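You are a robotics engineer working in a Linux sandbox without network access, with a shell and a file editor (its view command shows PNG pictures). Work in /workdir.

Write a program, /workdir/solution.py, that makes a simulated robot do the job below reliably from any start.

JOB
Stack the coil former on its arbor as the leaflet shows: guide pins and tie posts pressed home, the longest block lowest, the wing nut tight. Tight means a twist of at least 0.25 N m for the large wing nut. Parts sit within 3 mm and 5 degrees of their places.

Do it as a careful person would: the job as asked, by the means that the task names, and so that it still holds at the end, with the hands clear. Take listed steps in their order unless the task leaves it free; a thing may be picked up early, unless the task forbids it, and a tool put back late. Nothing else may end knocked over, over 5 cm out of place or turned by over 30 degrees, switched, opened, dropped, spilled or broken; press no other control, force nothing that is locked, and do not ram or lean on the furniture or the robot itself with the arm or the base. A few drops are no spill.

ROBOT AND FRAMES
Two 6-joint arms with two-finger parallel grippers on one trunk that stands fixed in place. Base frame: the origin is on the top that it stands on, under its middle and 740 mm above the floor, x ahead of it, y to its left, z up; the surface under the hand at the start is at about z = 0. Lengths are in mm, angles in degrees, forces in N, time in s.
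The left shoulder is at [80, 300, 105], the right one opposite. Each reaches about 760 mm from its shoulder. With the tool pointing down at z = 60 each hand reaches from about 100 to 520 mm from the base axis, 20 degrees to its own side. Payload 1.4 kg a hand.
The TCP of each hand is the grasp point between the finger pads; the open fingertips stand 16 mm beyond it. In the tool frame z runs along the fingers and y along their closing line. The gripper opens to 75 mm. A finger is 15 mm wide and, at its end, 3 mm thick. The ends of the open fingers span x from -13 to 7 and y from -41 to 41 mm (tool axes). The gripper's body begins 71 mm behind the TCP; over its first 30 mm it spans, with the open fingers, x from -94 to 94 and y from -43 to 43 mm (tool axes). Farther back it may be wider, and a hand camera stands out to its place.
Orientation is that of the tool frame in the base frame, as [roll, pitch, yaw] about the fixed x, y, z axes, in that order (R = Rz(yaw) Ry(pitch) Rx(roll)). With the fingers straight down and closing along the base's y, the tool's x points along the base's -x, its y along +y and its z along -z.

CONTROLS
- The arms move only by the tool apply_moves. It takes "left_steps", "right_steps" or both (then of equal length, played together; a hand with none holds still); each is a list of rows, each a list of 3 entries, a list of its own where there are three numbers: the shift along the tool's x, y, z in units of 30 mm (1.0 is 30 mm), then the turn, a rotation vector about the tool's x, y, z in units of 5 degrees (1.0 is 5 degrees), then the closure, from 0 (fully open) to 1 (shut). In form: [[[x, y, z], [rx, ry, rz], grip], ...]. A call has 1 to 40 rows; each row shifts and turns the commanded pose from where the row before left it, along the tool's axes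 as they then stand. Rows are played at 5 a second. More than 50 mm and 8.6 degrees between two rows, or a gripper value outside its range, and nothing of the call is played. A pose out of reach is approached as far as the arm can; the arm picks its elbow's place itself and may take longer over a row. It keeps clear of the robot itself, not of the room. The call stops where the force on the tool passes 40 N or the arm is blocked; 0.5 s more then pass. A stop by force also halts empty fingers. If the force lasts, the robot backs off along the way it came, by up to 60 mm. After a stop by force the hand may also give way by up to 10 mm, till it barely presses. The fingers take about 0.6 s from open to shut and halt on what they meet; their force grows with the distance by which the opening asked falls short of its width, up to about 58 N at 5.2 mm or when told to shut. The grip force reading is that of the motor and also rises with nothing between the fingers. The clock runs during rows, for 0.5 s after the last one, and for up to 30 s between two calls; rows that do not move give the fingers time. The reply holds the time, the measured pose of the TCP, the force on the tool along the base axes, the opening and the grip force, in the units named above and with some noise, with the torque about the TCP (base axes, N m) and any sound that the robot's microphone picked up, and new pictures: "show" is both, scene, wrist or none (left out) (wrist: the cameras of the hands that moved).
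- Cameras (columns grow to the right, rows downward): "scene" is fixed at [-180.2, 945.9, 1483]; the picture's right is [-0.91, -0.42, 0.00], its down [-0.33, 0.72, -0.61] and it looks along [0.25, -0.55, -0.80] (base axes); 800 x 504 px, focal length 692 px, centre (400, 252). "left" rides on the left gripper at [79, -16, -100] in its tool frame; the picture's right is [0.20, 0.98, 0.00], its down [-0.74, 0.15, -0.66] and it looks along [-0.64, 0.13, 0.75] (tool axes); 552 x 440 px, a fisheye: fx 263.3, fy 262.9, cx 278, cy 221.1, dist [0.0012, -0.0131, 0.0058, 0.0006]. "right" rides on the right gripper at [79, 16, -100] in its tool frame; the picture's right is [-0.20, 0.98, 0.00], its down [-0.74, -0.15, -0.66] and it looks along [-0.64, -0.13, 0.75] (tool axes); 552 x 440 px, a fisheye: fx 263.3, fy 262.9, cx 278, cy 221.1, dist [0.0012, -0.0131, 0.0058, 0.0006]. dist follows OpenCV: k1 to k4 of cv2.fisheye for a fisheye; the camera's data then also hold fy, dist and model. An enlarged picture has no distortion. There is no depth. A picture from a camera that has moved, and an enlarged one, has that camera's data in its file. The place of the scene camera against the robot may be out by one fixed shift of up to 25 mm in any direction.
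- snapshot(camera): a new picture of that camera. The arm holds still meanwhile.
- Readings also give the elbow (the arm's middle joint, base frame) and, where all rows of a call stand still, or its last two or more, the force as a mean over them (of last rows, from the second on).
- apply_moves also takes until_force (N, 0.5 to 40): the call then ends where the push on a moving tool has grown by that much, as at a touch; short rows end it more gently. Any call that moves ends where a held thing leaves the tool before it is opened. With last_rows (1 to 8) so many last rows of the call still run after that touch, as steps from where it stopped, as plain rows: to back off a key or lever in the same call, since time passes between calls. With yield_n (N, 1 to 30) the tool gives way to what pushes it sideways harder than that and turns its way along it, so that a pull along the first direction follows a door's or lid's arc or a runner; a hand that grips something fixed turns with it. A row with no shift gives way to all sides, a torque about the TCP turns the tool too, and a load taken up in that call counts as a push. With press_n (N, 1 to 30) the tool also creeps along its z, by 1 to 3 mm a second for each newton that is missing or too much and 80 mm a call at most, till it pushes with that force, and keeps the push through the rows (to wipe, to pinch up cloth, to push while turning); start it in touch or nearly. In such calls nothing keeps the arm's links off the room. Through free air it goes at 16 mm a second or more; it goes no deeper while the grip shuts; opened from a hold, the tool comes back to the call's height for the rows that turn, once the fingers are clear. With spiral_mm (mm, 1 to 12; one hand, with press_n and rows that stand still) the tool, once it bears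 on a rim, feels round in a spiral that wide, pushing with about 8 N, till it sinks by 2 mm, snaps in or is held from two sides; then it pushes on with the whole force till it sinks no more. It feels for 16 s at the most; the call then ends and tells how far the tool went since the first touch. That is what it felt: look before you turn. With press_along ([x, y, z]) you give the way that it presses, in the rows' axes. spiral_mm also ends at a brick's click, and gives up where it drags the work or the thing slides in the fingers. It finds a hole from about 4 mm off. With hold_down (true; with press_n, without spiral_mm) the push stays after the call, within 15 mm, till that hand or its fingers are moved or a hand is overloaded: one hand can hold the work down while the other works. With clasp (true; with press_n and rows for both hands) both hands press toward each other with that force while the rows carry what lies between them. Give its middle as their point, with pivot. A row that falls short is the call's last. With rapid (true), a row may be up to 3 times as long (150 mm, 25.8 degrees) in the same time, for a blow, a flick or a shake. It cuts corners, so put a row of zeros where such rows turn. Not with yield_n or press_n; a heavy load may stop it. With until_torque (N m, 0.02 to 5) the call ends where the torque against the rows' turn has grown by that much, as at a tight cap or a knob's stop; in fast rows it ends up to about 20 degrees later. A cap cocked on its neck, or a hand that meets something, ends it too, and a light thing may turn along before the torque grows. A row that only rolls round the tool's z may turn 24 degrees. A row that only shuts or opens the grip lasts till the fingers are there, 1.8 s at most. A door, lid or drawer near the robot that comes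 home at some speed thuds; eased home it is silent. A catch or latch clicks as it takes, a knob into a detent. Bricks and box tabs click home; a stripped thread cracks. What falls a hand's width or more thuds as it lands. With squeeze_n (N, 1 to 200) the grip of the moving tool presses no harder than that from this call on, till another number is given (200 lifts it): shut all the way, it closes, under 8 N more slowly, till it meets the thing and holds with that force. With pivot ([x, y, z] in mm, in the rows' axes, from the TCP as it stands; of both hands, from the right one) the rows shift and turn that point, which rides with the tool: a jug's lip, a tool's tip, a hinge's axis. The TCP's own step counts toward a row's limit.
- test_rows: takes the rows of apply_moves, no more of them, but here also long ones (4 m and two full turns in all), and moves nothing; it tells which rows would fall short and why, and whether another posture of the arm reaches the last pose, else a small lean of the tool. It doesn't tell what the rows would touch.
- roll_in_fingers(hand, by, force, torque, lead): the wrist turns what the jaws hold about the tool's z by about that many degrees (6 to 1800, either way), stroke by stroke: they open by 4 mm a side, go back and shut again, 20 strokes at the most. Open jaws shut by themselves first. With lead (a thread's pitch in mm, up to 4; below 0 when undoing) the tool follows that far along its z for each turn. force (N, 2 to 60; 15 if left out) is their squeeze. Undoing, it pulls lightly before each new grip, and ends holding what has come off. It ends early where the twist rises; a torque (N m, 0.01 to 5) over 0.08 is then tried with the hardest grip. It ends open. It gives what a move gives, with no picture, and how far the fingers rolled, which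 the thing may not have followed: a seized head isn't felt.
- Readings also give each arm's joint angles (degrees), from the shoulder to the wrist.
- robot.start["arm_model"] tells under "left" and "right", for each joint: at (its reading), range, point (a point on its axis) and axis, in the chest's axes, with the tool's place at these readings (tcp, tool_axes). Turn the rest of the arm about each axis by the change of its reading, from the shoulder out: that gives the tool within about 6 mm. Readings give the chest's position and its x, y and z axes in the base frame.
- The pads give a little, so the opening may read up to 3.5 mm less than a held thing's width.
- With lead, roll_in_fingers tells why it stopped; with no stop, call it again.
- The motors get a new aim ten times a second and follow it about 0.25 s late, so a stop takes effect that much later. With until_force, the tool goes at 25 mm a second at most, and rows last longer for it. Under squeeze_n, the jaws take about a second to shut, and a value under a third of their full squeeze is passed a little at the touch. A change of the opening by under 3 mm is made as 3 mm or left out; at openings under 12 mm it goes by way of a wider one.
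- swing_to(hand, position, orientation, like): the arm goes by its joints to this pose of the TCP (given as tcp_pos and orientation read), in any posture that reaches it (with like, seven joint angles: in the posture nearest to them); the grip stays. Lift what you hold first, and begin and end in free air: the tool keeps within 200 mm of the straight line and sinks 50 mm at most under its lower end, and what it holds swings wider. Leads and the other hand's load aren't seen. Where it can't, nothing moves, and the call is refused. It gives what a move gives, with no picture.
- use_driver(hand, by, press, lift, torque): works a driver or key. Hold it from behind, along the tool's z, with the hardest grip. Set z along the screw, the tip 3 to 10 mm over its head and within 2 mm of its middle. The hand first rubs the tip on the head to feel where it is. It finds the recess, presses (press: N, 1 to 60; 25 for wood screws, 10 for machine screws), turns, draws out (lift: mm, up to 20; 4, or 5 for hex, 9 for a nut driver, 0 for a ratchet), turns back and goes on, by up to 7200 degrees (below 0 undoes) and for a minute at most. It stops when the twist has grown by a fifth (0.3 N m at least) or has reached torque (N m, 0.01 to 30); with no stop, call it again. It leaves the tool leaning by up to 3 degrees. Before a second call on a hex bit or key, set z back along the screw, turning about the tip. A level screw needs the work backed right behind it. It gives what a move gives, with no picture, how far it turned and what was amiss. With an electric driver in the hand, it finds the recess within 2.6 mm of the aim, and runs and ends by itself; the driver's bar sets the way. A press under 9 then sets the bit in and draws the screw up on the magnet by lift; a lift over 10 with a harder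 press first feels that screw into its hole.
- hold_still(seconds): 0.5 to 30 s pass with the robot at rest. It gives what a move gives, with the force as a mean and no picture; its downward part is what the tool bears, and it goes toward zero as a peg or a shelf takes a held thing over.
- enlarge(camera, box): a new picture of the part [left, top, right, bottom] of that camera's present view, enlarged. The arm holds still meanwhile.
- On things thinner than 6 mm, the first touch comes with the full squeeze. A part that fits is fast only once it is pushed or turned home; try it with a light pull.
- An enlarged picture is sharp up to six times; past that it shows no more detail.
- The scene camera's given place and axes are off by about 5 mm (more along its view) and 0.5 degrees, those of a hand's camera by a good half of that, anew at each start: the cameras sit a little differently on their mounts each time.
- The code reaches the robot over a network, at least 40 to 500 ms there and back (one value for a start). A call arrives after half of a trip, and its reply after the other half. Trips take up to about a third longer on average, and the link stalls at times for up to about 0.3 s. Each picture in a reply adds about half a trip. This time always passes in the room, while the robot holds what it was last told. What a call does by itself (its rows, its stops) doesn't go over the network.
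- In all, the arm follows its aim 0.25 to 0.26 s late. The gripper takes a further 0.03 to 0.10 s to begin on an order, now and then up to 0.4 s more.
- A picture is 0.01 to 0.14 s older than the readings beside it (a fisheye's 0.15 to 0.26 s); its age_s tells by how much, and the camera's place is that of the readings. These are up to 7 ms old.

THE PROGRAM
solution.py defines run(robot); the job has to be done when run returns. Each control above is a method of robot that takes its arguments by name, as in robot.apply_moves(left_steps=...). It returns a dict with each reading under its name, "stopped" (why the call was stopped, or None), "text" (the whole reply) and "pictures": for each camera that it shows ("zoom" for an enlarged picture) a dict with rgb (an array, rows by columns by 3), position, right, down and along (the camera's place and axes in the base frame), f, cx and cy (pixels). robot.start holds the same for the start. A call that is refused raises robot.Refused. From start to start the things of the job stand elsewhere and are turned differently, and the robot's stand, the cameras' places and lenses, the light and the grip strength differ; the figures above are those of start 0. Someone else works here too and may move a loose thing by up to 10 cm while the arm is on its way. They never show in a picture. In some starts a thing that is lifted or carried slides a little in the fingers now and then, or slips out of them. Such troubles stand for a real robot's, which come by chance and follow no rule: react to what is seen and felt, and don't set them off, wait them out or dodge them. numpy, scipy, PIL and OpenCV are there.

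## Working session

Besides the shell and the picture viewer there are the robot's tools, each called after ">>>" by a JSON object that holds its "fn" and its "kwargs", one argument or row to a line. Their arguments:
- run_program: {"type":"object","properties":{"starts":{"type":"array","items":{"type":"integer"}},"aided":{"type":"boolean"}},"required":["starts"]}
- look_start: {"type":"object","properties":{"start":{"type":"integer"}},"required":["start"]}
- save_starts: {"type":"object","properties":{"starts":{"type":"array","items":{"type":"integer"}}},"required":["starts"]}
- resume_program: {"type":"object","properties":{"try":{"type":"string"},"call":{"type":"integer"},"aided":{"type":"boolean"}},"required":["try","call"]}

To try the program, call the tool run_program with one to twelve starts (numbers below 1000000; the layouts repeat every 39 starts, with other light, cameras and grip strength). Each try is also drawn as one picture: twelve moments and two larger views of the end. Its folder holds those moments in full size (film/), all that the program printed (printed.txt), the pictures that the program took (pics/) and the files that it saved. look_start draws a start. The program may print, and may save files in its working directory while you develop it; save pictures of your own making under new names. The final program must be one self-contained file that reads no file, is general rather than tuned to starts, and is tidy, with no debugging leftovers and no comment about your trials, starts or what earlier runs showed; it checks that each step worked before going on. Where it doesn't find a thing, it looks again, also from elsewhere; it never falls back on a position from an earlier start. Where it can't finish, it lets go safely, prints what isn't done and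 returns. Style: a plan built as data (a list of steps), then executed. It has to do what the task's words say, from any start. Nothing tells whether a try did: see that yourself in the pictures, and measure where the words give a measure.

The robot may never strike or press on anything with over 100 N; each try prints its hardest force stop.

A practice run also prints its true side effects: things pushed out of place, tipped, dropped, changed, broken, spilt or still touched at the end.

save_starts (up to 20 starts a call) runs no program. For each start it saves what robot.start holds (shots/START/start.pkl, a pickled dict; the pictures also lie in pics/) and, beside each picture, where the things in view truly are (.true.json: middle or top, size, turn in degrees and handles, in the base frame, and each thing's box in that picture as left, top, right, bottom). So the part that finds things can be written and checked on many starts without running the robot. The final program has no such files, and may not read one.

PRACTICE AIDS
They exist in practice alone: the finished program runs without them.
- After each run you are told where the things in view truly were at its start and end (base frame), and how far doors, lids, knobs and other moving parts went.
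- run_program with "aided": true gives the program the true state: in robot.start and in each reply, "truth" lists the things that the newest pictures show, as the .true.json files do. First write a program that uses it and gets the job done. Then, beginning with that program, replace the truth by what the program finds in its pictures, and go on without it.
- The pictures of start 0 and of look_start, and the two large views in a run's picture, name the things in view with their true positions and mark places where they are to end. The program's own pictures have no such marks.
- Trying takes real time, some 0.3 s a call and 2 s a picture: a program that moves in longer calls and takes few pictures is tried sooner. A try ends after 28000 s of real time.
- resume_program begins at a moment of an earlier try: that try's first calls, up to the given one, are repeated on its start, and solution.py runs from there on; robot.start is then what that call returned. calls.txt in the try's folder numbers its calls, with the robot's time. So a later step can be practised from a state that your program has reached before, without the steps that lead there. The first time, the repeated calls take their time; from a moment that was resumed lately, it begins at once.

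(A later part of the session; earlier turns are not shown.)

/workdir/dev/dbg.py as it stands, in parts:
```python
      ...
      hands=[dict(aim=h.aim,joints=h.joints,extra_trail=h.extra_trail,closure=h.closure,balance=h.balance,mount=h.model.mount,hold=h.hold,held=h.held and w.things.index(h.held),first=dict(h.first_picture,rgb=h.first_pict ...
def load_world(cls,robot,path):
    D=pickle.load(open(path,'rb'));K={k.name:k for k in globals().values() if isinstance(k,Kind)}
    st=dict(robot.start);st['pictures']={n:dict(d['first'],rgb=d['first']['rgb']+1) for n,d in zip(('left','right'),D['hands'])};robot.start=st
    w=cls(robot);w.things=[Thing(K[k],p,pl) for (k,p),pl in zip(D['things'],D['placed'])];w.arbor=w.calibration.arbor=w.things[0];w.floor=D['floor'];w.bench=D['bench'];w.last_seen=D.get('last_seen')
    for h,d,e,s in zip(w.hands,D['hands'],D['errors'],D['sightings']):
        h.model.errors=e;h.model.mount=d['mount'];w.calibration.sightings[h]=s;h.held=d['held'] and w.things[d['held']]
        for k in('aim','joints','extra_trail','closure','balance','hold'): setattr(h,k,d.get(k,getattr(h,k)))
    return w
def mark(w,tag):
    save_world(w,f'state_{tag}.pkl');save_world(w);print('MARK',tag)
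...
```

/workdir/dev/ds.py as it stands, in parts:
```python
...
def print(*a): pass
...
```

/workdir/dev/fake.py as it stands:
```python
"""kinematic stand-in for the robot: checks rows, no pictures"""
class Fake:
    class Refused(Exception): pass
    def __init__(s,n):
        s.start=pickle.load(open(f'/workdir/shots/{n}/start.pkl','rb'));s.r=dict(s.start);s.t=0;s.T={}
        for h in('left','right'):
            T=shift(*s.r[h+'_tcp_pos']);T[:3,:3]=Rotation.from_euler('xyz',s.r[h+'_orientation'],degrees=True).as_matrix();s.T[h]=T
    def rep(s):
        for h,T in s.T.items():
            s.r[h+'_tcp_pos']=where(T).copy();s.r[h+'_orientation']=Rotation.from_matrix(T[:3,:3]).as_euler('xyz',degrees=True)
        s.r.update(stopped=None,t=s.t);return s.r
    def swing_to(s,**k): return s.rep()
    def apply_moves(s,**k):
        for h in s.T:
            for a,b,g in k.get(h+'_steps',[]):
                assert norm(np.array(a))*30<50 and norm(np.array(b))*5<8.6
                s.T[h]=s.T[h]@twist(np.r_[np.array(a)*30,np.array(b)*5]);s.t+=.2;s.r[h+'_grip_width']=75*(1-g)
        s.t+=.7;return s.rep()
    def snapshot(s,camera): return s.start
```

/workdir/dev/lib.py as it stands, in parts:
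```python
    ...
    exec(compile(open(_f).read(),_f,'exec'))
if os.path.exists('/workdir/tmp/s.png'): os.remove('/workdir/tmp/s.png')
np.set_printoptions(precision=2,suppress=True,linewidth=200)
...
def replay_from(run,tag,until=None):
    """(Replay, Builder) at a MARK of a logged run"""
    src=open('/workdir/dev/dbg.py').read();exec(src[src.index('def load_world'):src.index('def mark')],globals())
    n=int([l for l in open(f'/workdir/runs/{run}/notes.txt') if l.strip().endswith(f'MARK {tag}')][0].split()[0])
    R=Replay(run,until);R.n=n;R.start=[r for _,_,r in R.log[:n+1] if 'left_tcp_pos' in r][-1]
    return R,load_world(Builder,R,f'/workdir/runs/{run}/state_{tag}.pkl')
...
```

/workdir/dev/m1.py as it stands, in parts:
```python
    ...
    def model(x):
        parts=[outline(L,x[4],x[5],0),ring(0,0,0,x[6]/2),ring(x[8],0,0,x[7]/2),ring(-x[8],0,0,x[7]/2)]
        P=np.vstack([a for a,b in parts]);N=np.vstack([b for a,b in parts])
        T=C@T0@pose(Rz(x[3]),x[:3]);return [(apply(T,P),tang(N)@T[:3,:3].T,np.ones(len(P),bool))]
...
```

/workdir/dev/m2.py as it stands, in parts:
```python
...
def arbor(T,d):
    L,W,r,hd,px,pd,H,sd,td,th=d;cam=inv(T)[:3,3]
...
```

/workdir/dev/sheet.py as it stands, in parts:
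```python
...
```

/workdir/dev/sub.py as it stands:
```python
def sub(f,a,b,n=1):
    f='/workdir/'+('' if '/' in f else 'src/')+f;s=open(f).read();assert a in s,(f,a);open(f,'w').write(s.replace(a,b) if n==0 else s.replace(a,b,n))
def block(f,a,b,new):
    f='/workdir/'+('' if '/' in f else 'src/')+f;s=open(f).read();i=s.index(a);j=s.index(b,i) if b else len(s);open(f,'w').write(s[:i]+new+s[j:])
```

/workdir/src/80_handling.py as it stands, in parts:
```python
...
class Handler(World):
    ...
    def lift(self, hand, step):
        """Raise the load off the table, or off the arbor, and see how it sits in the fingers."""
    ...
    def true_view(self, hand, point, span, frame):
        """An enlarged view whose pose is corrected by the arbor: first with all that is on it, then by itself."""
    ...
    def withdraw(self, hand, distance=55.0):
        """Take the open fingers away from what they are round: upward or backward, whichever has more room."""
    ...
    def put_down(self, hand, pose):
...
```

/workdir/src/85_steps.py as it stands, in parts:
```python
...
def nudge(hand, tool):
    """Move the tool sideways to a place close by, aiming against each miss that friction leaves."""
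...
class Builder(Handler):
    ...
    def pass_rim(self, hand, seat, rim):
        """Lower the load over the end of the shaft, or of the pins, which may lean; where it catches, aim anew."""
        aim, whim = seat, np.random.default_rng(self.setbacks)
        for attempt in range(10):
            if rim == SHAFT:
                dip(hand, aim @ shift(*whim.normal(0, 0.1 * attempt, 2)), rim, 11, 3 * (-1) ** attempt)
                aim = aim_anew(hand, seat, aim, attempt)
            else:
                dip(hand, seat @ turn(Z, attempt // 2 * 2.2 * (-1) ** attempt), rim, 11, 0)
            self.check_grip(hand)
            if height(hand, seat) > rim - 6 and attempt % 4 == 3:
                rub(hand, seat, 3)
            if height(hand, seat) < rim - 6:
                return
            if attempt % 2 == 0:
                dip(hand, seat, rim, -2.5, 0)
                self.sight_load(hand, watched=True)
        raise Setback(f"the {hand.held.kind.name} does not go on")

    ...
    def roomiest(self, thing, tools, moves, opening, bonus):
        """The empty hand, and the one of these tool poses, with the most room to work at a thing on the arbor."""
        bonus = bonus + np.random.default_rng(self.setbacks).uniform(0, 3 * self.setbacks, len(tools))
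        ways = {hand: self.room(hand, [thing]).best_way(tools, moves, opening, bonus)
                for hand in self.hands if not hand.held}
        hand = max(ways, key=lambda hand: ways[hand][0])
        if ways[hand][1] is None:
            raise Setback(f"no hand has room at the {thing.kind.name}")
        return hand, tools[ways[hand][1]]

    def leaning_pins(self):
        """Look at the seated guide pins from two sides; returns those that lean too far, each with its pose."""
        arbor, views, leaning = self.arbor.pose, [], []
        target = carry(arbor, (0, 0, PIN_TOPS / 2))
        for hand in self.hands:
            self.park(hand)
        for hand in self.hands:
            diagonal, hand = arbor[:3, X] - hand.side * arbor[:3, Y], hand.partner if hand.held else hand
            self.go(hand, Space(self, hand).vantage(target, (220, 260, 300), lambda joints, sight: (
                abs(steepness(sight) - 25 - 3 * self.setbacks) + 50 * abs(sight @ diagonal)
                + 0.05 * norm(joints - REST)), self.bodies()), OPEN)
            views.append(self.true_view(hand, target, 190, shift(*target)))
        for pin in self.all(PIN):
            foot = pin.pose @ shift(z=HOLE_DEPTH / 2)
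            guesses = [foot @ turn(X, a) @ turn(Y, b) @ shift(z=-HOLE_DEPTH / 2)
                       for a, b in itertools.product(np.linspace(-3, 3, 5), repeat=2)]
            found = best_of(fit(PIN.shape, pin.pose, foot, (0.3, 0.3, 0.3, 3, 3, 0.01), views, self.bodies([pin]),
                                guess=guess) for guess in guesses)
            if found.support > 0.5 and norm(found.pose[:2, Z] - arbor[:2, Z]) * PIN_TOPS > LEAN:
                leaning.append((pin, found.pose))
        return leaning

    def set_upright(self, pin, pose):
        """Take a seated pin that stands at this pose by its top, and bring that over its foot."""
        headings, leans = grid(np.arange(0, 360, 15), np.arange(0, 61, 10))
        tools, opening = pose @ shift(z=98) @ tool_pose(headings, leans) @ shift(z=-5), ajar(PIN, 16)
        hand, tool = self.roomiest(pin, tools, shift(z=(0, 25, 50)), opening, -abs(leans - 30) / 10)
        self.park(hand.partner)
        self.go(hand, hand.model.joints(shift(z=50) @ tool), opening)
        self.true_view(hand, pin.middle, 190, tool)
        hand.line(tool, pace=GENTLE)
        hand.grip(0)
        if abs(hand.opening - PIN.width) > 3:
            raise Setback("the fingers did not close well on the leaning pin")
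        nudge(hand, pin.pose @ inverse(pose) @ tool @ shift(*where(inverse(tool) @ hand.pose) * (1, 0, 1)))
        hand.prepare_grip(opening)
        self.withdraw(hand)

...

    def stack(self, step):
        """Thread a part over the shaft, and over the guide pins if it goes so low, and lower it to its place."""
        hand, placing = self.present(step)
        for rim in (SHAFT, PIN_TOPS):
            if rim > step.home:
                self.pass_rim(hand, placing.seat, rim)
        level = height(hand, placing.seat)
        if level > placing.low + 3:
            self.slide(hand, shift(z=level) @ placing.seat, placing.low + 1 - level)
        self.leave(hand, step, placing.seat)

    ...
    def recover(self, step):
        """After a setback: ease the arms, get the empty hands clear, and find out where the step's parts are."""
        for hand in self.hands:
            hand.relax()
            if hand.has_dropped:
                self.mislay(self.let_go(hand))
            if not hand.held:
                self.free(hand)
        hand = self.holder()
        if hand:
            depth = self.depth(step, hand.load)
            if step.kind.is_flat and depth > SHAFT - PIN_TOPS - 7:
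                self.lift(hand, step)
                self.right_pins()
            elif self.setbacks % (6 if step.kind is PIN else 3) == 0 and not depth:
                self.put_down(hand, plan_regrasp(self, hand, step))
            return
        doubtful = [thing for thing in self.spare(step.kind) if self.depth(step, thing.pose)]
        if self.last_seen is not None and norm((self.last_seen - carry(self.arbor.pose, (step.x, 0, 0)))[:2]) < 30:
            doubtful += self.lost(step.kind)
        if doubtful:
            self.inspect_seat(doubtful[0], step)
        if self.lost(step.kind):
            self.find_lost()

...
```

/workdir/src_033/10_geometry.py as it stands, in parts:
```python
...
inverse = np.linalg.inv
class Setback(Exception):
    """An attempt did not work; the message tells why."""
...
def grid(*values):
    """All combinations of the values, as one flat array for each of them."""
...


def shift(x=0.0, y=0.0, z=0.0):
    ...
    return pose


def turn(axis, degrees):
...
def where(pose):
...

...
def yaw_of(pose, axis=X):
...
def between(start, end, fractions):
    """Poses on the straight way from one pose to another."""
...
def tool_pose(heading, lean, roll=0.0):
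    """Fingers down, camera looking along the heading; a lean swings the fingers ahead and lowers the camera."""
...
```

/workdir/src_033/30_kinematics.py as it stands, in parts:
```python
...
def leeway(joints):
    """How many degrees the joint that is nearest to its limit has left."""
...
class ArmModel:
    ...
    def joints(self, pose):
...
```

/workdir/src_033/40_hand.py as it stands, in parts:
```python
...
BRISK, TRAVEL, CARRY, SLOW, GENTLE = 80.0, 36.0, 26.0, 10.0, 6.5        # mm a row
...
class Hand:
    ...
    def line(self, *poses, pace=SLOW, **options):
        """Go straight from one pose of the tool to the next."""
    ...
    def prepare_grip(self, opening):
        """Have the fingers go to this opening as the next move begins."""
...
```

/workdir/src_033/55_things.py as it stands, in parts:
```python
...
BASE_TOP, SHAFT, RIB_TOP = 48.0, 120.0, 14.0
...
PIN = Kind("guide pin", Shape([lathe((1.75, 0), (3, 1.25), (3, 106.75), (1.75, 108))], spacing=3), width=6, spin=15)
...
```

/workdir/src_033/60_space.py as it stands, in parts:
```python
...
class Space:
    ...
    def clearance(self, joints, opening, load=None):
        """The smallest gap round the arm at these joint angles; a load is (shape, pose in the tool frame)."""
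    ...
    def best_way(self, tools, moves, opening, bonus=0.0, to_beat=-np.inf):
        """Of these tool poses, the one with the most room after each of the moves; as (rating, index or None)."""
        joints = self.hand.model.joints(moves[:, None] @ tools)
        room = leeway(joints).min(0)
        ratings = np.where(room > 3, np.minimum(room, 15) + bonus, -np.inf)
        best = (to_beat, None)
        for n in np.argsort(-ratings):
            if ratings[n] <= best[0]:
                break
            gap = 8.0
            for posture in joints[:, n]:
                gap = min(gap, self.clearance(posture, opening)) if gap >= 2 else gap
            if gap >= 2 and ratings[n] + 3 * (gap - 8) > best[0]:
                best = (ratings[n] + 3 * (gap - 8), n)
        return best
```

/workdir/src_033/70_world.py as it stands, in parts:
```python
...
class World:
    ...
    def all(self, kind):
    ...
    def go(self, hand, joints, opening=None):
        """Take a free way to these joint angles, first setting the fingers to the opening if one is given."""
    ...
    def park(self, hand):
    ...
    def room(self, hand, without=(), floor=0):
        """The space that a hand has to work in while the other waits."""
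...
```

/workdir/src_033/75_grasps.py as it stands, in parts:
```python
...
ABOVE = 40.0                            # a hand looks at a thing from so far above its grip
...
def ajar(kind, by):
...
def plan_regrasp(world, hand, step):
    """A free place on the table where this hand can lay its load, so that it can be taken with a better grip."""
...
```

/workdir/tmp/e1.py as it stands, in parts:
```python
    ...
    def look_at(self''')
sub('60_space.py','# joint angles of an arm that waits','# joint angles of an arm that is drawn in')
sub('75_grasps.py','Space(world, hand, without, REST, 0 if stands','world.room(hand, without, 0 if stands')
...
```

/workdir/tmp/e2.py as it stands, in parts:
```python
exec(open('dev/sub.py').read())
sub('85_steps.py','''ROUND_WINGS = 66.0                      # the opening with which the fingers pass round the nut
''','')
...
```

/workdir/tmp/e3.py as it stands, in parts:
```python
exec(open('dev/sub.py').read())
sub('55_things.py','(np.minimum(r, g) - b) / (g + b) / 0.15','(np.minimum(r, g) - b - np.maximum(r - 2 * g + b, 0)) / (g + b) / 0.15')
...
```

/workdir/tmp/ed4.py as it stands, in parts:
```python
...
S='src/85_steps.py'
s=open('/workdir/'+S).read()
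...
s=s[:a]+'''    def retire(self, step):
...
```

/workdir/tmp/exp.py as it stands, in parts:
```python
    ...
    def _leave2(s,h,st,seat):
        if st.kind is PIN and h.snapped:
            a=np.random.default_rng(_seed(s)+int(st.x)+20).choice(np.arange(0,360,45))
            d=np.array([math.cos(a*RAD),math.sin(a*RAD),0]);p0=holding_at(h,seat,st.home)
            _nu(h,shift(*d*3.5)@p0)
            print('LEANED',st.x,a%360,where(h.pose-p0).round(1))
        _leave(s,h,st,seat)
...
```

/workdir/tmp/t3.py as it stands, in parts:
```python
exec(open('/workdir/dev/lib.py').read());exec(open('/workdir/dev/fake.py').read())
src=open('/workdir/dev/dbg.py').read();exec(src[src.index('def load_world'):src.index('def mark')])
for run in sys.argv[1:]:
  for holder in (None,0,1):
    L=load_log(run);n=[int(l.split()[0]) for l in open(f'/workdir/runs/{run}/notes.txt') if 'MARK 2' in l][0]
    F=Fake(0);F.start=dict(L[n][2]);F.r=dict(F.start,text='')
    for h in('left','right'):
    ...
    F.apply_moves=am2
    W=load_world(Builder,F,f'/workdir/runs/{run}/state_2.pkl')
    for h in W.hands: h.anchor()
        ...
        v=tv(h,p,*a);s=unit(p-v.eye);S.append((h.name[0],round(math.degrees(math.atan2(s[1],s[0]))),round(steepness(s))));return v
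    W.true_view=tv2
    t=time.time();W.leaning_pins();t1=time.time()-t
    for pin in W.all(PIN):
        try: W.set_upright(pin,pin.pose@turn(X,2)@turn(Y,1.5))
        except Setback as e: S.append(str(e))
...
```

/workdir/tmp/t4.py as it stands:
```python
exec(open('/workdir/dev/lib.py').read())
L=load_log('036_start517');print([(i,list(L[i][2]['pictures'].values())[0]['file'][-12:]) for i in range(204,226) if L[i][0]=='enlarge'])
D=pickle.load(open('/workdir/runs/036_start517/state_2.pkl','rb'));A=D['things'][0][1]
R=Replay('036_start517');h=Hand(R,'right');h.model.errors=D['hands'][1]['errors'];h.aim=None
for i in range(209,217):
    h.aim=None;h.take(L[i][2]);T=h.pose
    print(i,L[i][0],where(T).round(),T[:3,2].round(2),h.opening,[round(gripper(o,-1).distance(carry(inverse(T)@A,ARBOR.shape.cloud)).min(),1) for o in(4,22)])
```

```bash
cd /workdir; export OMP_NUM_THREADS=1; sed -i "s/D\['hands'\]\[1\]\['errors'\]/D['errors'][1]/" tmp/t4.py; python3 tmp/t4.py | tail -8; python3 - <<'E'
exec(open('dev/sub.py').read())
sub('60_space.py','''        """Of these tool poses, the one with the most room after each of the moves; as (rating, index or None)."""
''','''        """Of these tool poses, the one with the most room after each of the moves; as (rating, index or None).

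        The fingers have one opening throughout, or one for each move.
        """
''')
sub('60_space.py','''            for posture in joints[:, n]:
                gap = min(gap, self.clearance(posture, opening)) if gap >= 2 else gap''','''            for posture, width in zip(joints[:, n], np.broadcast_to(opening, len(moves))):
                gap = min(gap, self.clearance(posture, width)) if gap >= 2 else gap''')
block('85_steps.py','    def set_upright','    def stack(self','''    def set_upright(self, pin, pose, excess):
        """Take a seated pin that stands at this pose by its top, and turn it upright and by a share further."""
        headings, leans = grid(np.arange(0, 360, 10), np.arange(0, 61, 10))
        tools, opening = pose @ shift(z=98) @ tool_pose(headings, leans) @ shift(z=-5), ajar(PIN, 16)
        hand, tool = self.roomiest(pin, tools, shift(z=(0, 0, 25, 50)), [0] + 3 * [opening], -abs(leans - 30) / 10)
        self.park(hand.partner)
        self.go(hand, hand.model.joints(shift(z=50) @ tool), opening)
        for rise in (15, 0):
            self.true_view(hand, pin.middle, 190, tool)
            hand.line(shift(z=rise) @ tool, pace=GENTLE)
        hand.grip(0)
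        if abs(hand.opening - PIN.width) > 3:
            raise Setback("the fingers did not close well on the leaning pin")
        grip = inverse(pose) @ tool @ shift(*where(inverse(tool) @ hand.pose) * (1, 0, 1))
        nudge(hand, between(pose, pin.pose, [1 + excess])[0] @ grip)
        hand.prepare_grip(opening)
        self.withdraw(hand)

    def right_pins(self, _step=None):
        """Set the guide pins upright till neither is seen to lean too far; aim further past upright in each round."""
        for excess in (0.1, 0.4, 0.7, 1.0, 0.5):
            leaning = self.leaning_pins()
            if not leaning:
                return
            for pin, pose in leaning:
                self.set_upright(pin, pose, excess)

''')
sub('85_steps.py','''        for attempt in range(10):
            if rim == SHAFT:''','''        for attempt in range(10 if rim == SHAFT else 2 + self.setbacks):
            if rim == SHAFT:''')
sub('tmp/t3.py',"    t=time.time()","""    ro=W.roomiest
    def ro2(pin,*a):
        h,T=ro(pin,*a);S.append((round(yaw_of(T,Y)),round(math.degrees(math.acos(-T[2,2]))),round(leeway(h.model.joints(T))),[round(W.room(h,[pin]).clearance(h.model.joints(T),o)) for o in(0,22)]));return h,T
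    W.roomiest=ro2
    t=time.time()""")
sub('tmp/t3.py',"    for pin in W.all(PIN):","    W.true_view=tv\n    for pin in W.all(PIN):")
sub('dev/lib.py',"if os.path.exists('/workdir/tmp/s.png'): os.remove('/workdir/tmp/s.png')","with contextlib.suppress(OSError): os.remove('/workdir/tmp/s.png')")
E
awk 'length>120' src/*.py; (timeout 200 python3 tmp/t3.py 036_start510 036_start517 036_start537 & timeout 200 python3 tmp/t3.py 036_start545 036_start543 036_start539; wait) 2>&1 | sort | tail -20
```

```text
[(205, '243_zoom.png'), (207, '245_zoom.png'), (209, '247_zoom.png'), (221, '260_zoom.png'), (223, '262_zoom.png'), (225, '265_zoom.png')]
             ~~~^^^^^^^^^^^^^^
             ~~~^^^^^^^^^^^^^^
    T=shift(*F.r[h+'_tcp_pos']);T[:3,:3]=Rotation.from_euler('xyz',F.r[h+'_orientation'],degrees=True).as_matrix();F.T[h]=T
    T=shift(*F.r[h+'_tcp_pos']);T[:3,:3]=Rotation.from_euler('xyz',F.r[h+'_orientation'],degrees=True).as_matrix();F.T[h]=T
  File "/workdir/tmp/t3.py", line 8, in <module>
  File "/workdir/tmp/t3.py", line 8, in <module>
KeyError: 'left_tcp_pos'
KeyError: 'left_tcp_pos'
Traceback (most recent call last):
Traceback (most recent call last):
Traceback (most recent call last):
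  File "/workdir/tmp/t4.py", line 6, in <module>
    h.aim=None;h.take(L[i][2]);T=h.pose
               ~~~~~~^^^^^^^^^
  File "/workdir/src/40_hand.py", line 42, in take
    self.reading = shift(*reply[self.name + "_tcp_pos"])
                          ~~~~~^^^^^^^^^^^^^^^^^^^^^^^^
KeyError: 'right_tcp_pos'
```

```bash
cd /workdir; export OMP_NUM_THREADS=1; python3 - <<'E'
exec(open('dev/sub.py').read())
sub('tmp/t4.py',"    h.aim=None;h.take","    if L[i][0]=='enlarge': continue\n    h.aim=None;h.take")
sub('tmp/t3.py',"    F=Fake(0)","    while L[n][0]=='enlarge': n-=1\n    F=Fake(0)")
sub('tmp/t3.py',"turn(Y,1.5))","turn(Y,1.5),0.1)")
E
python3 tmp/t4.py | tail -7; (timeout 200 python3 tmp/t3.py 036_start510 036_start517 036_start537 & timeout 200 python3 tmp/t3.py 036_start545 036_start543 036_start539; wait) 2>&1 | sort | tail -20
```

```text
210 apply_moves [399.  66. 142.] [ 0.17  0.65 -0.74] 22.2 [np.float64(-3.8), np.float64(4.9)]
211 apply_moves [401.  66. 142.] [ 0.17  0.65 -0.74] 7.0 [np.float64(-4.2), np.float64(4.8)]
212 apply_moves [399.  68. 140.] [ 0.18  0.61 -0.77] 7.0 [np.float64(-4.0), np.float64(5.0)]
213 apply_moves [399.  68. 141.] [ 0.19  0.61 -0.77] 7.0 [np.float64(-4.0), np.float64(4.9)]
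214 apply_moves [399.  68. 141.] [ 0.19  0.6  -0.77] 7.0 [np.float64(-4.4), np.float64(4.6)]
215 apply_moves [399.  68. 141.] [ 0.19  0.61 -0.77] 7.0 [np.float64(-4.6), np.float64(4.4)]
216 apply_moves [399.  68. 141.] [ 0.19  0.61 -0.77] 7.0 [np.float64(-4.9), np.float64(4.1)]
036_start510 0 [ 381. -135.   48.] [('r', -50, 23), ('r', 45, 25), (170, 39, 29, [4, 4]), 'no hand has room at the guide pin'] 2.4 3.5
036_start510 1 [ 381. -135.   48.] [('l', -44, 26), ('l', -123, 18), 'no hand has room at the guide pin', 'no hand has room at the guide pin'] 2.3 2.4
036_start510 None [ 381. -135.   48.] [('l', -44, 26), ('r', 45, 28), (170, 39, 29, [4, 4]), 'no hand has room at the guide pin'] 2.8 4.0
036_start517 0 [397.  54.  48.] [('r', 123, 28), ('r', 44, 26), (-172, 49, 33, [2, 6]), 'no hand has room at the guide pin'] 2.3 3.1
036_start517 1 [397.  54.  48.] [('l', -44, 26), ('l', 38, 24), 'no hand has room at the guide pin', 'no hand has room at the guide pin'] 2.3 2.5
036_start517 None [397.  54.  48.] [('l', -44, 26), ('r', 45, 25), (-172, 49, 33, [2, 6]), 'no hand has room at the guide pin'] 2.4 3.5
036_start537 0 [328. -38.  48.] [('r', -39, 24), ('r', 45, 25), (-175, 42, 36, [8, 9]), 'no hand has room at the guide pin'] 2.4 3.4
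036_start537 1 [328. -38.  48.] [('l', -44, 26), ('l', -121, 24), (105, 59, 16, [13, 2]), 'no hand has room at the guide pin'] 2.4 3.2
036_start537 None [328. -38.  48.] [('l', -44, 26), ('r', 45, 28), (-175, 42, 36, [8, 9]), 'no hand has room at the guide pin'] 2.3 3.5
036_start539 0 [338.  16.  48.] [('r', -38, 24), ('r', 45, 25), (-170, 41, 30, [7, 8]), 'no hand has room at the guide pin'] 2.3 3.2
036_start539 1 [338.  16.  48.] [('l', -44, 26), ('l', 39, 24), 'no hand has room at the guide pin', 'no hand has room at the guide pin'] 2.3 2.5
036_start539 None [338.  16.  48.] [('l', -44, 26), ('r', 44, 27), (-170, 41, 30, [7, 8]), 'no hand has room at the guide pin'] 2.3 3.6
036_start543 0 [389. -85.  48.] [('r', -40, 25), ('r', 45, 25), (-179, 51, 29, [6, 7]), 'no hand has room at the guide pin'] 2.4 3.4
036_start543 1 [389. -85.  48.] [('l', -45, 26), ('l', -123, 26), 'no hand has room at the guide pin', 'no hand has room at the guide pin'] 2.1 2.2
036_start543 None [389. -85.  48.] [('l', -45, 26), ('r', 45, 28), (-179, 51, 29, [6, 7]), 'no hand has room at the guide pin'] 2.3 3.4
036_start545 0 [387. 172.  48.] [('r', 106, 26), ('r', 44, 26), 'no hand has room at the guide pin', (167, 49, 49, [2, 6])] 2.2 3.0
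036_start545 1 [387. 172.  48.] [('l', -45, 25), ('l', 48, 22), (11, 41, 25, [7, 7]), 'no hand has room at the guide pin'] 2.5 3.8
036_start545 None [387. 172.  48.] [('l', -45, 25), ('r', 43, 29), (11, 41, 26, [7, 7]), (167, 49, 49, [2, 6])] 3.0 5.3
```

```bash
cd /workdir; export OMP_NUM_THREADS=1; grep -n "def fingers" -B3 -A22 src/*.py | cut -d- -f3- | head -50; cat > tmp/t5.py <<'E'
exec(open('/workdir/dev/lib.py').read());exec(open('/workdir/dev/fake.py').read())
src=open('/workdir/dev/dbg.py').read();exec(src[src.index('def load_world'):src.index('def mark')])
for run in sys.argv[1:]:
    F=Fake(0);W=load_world(Builder,F,f'/workdir/runs/{run}/state_2.pkl')
    H,Ls=grid(np.arange(0,360,10),np.arange(20,81,10))
    for pin in sorted(W.all(PIN),key=lambda p:p.pose[1,3]):
      for h in W.hands:
        out=[];sp=W.room(h,[pin]);s=np.sign(pin.pose[1,3]-W.arbor.pose[1,3])
        for inward in(0,4.5):
            pose=shift(0,-s*inward)@shift(*where(pin.pose))
            for back,op in((11,18),(11,22)):
                tools=pose@shift(z=101)@tool_pose(H,Ls)@shift(z=-back)
                r,n=sp.best_way(tools,shift(z=(0,0,20,40)),[0,op,op,op],0)
                out.append(None if n is None else (round(r),int((H[n]+180)%360-180),int(Ls[n])))
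        print(run[-3:],where(W.arbor.pose)[:2].round(),int(s),h.name[0],out,flush=True)
E
(timeout 200 python3 tmp/t5.py 036_start510 036_start517 & timeout 200 python3 tmp/t5.py 036_start545 036_start537; wait) 2>&1 | sort
```

```text
          [(-49, -45, 15), (9.2, -45, 19.3), (9.5, -58, 25), (9.5, -71, 25), (-93, -71, 18), (-93, -56, 18)]]


src/20_shapes.py:102:def fingers(opening, count):
    """The outermost pieces of both fingers; FINGER gives each as (x, z, thickness) along its rim."""
    return [np.array([[x, side * (opening / 2 + out), z] for x, z, thick in rim for out in (0, thick)])
            for rim in FINGER[:count] for side in (1, -1)]


@functools.lru_cache(maxsize=None)
def gripper(opening, side=0):
    """The gripper in the tool frame; for the left (1) or right (-1) hand with its camera."""
    pieces = fingers(opening, 3) + [box((-95, 11), (-44, 44), (-94, -71)), box((-73, -11), (-31, 31), (-170, -94))]
    if side:
        pieces += [box((72, 104), (-16 * side - 15, -16 * side + 15), (-119, -86)),
                   np.vstack([box((-11, -10), (-12, 12), (-134, -112)), box((80, 81), (-24, 24), (-124, -106))])]
    return Shape(pieces, step=8, spacing=10)


510 [ 381. -135.] -1 l [(-2, 0, 70), None, None, None]
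510 [ 381. -135.] -1 r [(15, 80, 60), (15, 80, 60), (4, 90, 60), (4, 90, 60)]
510 [ 381. -135.] 1 l [(15, -70, 80), (15, -70, 80), (8, -90, 80), (8, -90, 80)]
510 [ 381. -135.] 1 r [(0, -30, 60), None, None, None]
517 [397.  54.] -1 l [(-1, 0, 80), None, None, None]
517 [397.  54.] -1 r [(15, 80, 80), (15, 80, 80), (6, 90, 80), (6, 90, 80)]
517 [397.  54.] 1 l [(15, -90, 50), (15, -90, 50), (6, -90, 60), (6, -90, 60)]
517 [397.  54.] 1 r [(-2, 0, 80), None, None, None]
537 [328. -38.] -1 l [(-3, 10, 60), None, None, None]
537 [328. -38.] -1 r [(15, 80, 60), (15, 80, 60), (5, 80, 80), (5, 80, 80)]
537 [328. -38.] 1 l [(15, -90, 60), (15, -90, 60), (8, -90, 80), (8, -90, 80)]
537 [328. -38.] 1 r [(-2, 0, 70), None, None, None]
545 [387. 172.] -1 l [(1, 40, 60), None, None, None]
545 [387. 172.] -1 r [(15, 80, 70), (15, 80, 70), (6, 90, 80), (6, 90, 80)]
545 [387. 172.] 1 l [(15, -80, 60), (15, -80, 60), (5, -80, 60), (5, -80, 60)]
545 [387. 172.] 1 r [(-3, 0, 70), None, None, None]
```

```bash
cd /workdir; export OMP_NUM_THREADS=1; python3 - <<'E'
exec(open('dev/sub.py').read())
sub('85_steps.py','''        ways = {hand: self.room(hand, [thing]).best_way(tools, moves, opening, bonus)
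                for hand in self.hands if not hand.held}
''','''        ways = {hand: self.room(hand, [thing]).best_way(tools, moves, opening, bonus) for hand in self.hands}
''')
sub('85_steps.py','"""The empty hand, and the one','"""The hand, and the one')
sub('85_steps.py','''            diagonal, hand = arbor[:3, X] - hand.side * arbor[:3, Y], hand.partner if hand.held else hand
''','''            diagonal = arbor[:3, X] - hand.side * arbor[:3, Y]
''')
sub('85_steps.py','''np.arange(0, 61, 10))
        tools, opening = pose @ shift(z=98) @ tool_pose(headings, leans) @ shift(z=-5), ajar(PIN, 16)
        hand, tool = self.roomiest(pin, tools, shift(z=(0, 0, 25, 50)), [0] + 3 * [opening], -abs(leans - 30) / 10)
        self.park(hand.partner)
        self.go(hand, hand.model.joints(shift(z=50) @ tool), opening)''','''np.arange(20, 71, 10))
        tools, opening = pose @ shift(z=101) @ tool_pose(headings, leans) @ shift(z=-10), ajar(PIN, 16)
        hand, tool = self.roomiest(pin, tools, shift(z=(0, 0, 20, ABOVE)), [0] + 3 * [opening], -abs(leans - 45) / 10)
        self.park(hand.partner)
        self.go(hand, hand.model.joints(shift(z=ABOVE) @ tool), opening)''')
sub('85_steps.py','''                self.lift(hand, step)
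                self.right_pins()''','''                self.lift(hand, step)
                self.put_down(hand, plan_regrasp(self, hand, step))
                self.right_pins()''')
sub('85_steps.py','else 2 + self.setbacks','else 3 + self.setbacks')
sub('tmp/t3.py',"(None,0,1)","(None,)")
sub('tmp/exp.py',"shift(*d*3.5)","shift(*d*4.5)")
E
awk 'length>120' src/*.py; (timeout 200 python3 tmp/t3.py 036_start510 036_start517 036_start537 & timeout 200 python3 tmp/t3.py 036_start545 036_start543 036_start539; wait) 2>&1 | sort | tail -20; grep -n "def plan_regrasp" -A40 src/75_grasps.py | cut -d- -f2-; touch tmp/EXPERIMENT; dev/build.sh dev/dbg.py tmp/exp.py
```

```text
036_start510 None [ 381. -135.   48.] [('l', -44, 26), ('r', 45, 28), (180, 60, 18, [7, 7]), (5, 58, 45, [4, 7])] 2.8 4.8
036_start517 None [397.  54.  48.] [('l', -44, 26), ('r', 45, 25), (-172, 59, 23, [6, 8]), (-1, 48, 30, [4, 6])] 2.5 4.7
036_start537 None [328. -38.  48.] [('l', -44, 26), ('r', 45, 28), (175, 51, 38, [10, 10]), (0, 58, 39, [4, 7])] 2.5 4.5
036_start539 None [338.  16.  48.] [('l', -44, 26), ('r', 44, 27), (-170, 51, 31, [10, 10]), (5, 58, 34, [4, 7])] 2.4 4.5
036_start543 None [389. -85.  48.] [('l', -45, 26), ('r', 45, 28), (171, 51, 32, [8, 8]), (5, 58, 40, [4, 7])] 2.6 4.6
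036_start545 None [387. 172.  48.] [('l', -45, 25), ('r', 43, 29), (11, 51, 28, [9, 9]), (167, 49, 49, [5, 7])] 2.7 4.5
162:def plan_regrasp(world, hand, step):
    """A free place on the table where this hand can lay its load, so that it can be taken with a better grip."""
    kind = hand.held.kind
    rests = np.vstack([rest @ (turn(Z, (0, 180)) if kind is NUT else spins(kind)) for rest in kind.rests])
    tilt = resting(kind.shape, rests[most_upright(rests @ inverse(hand.hold))])
    corners = hand.shape.corners
    tilt = shift(z=max(0, *(6 * (corners[:, Z] < 0) - carry(tilt @ inverse(hand.hold), corners)[:, Z]))) @ tilt
    x, y, yaw = grid(np.arange(120, 521, 40), np.arange(-480, 481, 40), np.arange(0, 360, 30))
    spots = shift(x, y) @ turn(Z, yaw) @ tilt
    here = world.room(hand)
    points = surface(world.bodies())
    gaps = cdist(where(spots[::12])[:, :2], points[points[:, Z] < 60][::3, :2]).min(1).repeat(12) - kind.shape.radius
    spots = spots[(gaps > 15) & (y > world.bench[0, Y] + 120)]
    rises = shift(z=np.linspace(0, ABOVE, 3))
    room = leeway(hand.model.joints(rises[:, None] @ spots @ inverse(hand.hold))).min(0)
    bonus = np.where(room > 5, np.minimum(room, 15) - norm(where(spots) - where(world.arbor.pose)) / 100, -np.inf)
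    spaces = {taker: world.room(taker) for taker in world.hands}
    ends = [(plan_placing(spaces[taker], world.arbor.pose, step, grip).rating, taker, grip)
            for taker in world.hands for grip in kind.grips]
    for rating, taker, grip in sorted(ends, key=lambda end: -end[0]):
        grips = spins(kind) @ grip
        grip = grips[most_upright(tilt @ grips)]
        for _ in range(8 if np.isfinite(rating) else 0):
            rating, n = spaces[taker].best_way(spots @ grip, rises, ajar(kind, 20), bonus)
            if n is None:
                break
            if here.best_way(spots[[n]] @ inverse(hand.hold), rises, min(hand.opening + 16, OPEN))[1] is not None:
                return spots[n]
            bonus[n] = -np.inf
    raise Setback(f"there is no place to take the {kind.name} anew")


2508 solution.py
```

```bash
cd /workdir; ls; ls tmp/EXPERIMENT; ls runs | tail -5; cat dev/build.sh; cat tmp/exp.py
```

```text
__pycache__
dev
pics
runs
shots
solution.py
src
src_021
src_023
src_024
src_027
src_029
src_030
src_031
src_032
src_033
start0
tmp
tmp/EXPERIMENT
036_start539
036_start540
036_start541
036_start543
036_start545
#!/bin/bash
# build.sh [extra dev files...]  -> solution.py with the harness ; build.sh final -> clean
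cd /workdir
if [ "$1" = final ]; then cat src/[0-9]*.py > solution.py; else cat src/[0-9]*.py "$@" dev/harness.py > solution.py; fi
python3 -m py_compile solution.py && wc -l solution.py

WALL_LIMIT=25000
if os.path.exists('/workdir/tmp/EXPERIMENT') if (os:=__import__('os')) else 0:
    WALL_LIMIT=1000
    def _seed(s): return int(np.sum(s.hands[0].first_picture['position'])*10)
    def _maybe(b,st):
        print('PREVENT',_seed(b)%2)
        if _seed(b)%2: b.right_pins()
        else: b.leaning_pins()
    PLAN=ASSEMBLY[:2]+[replace(ASSEMBLY[1],action=_maybe),ASSEMBLY[2]]
    _leave=Builder.leave
    def _leave2(s,h,st,seat):
        if st.kind is PIN and h.snapped:
            a=np.random.default_rng(_seed(s)+int(st.x)+20).choice(np.arange(0,360,45))
            d=np.array([math.cos(a*RAD),math.sin(a*RAD),0]);p0=holding_at(h,seat,st.home)
            _nu(h,shift(*d*4.5)@p0)
            print('LEANED',st.x,a%360,where(h.pose-p0).round(1))
        _leave(s,h,st,seat)
    Builder.leave=_leave2
```

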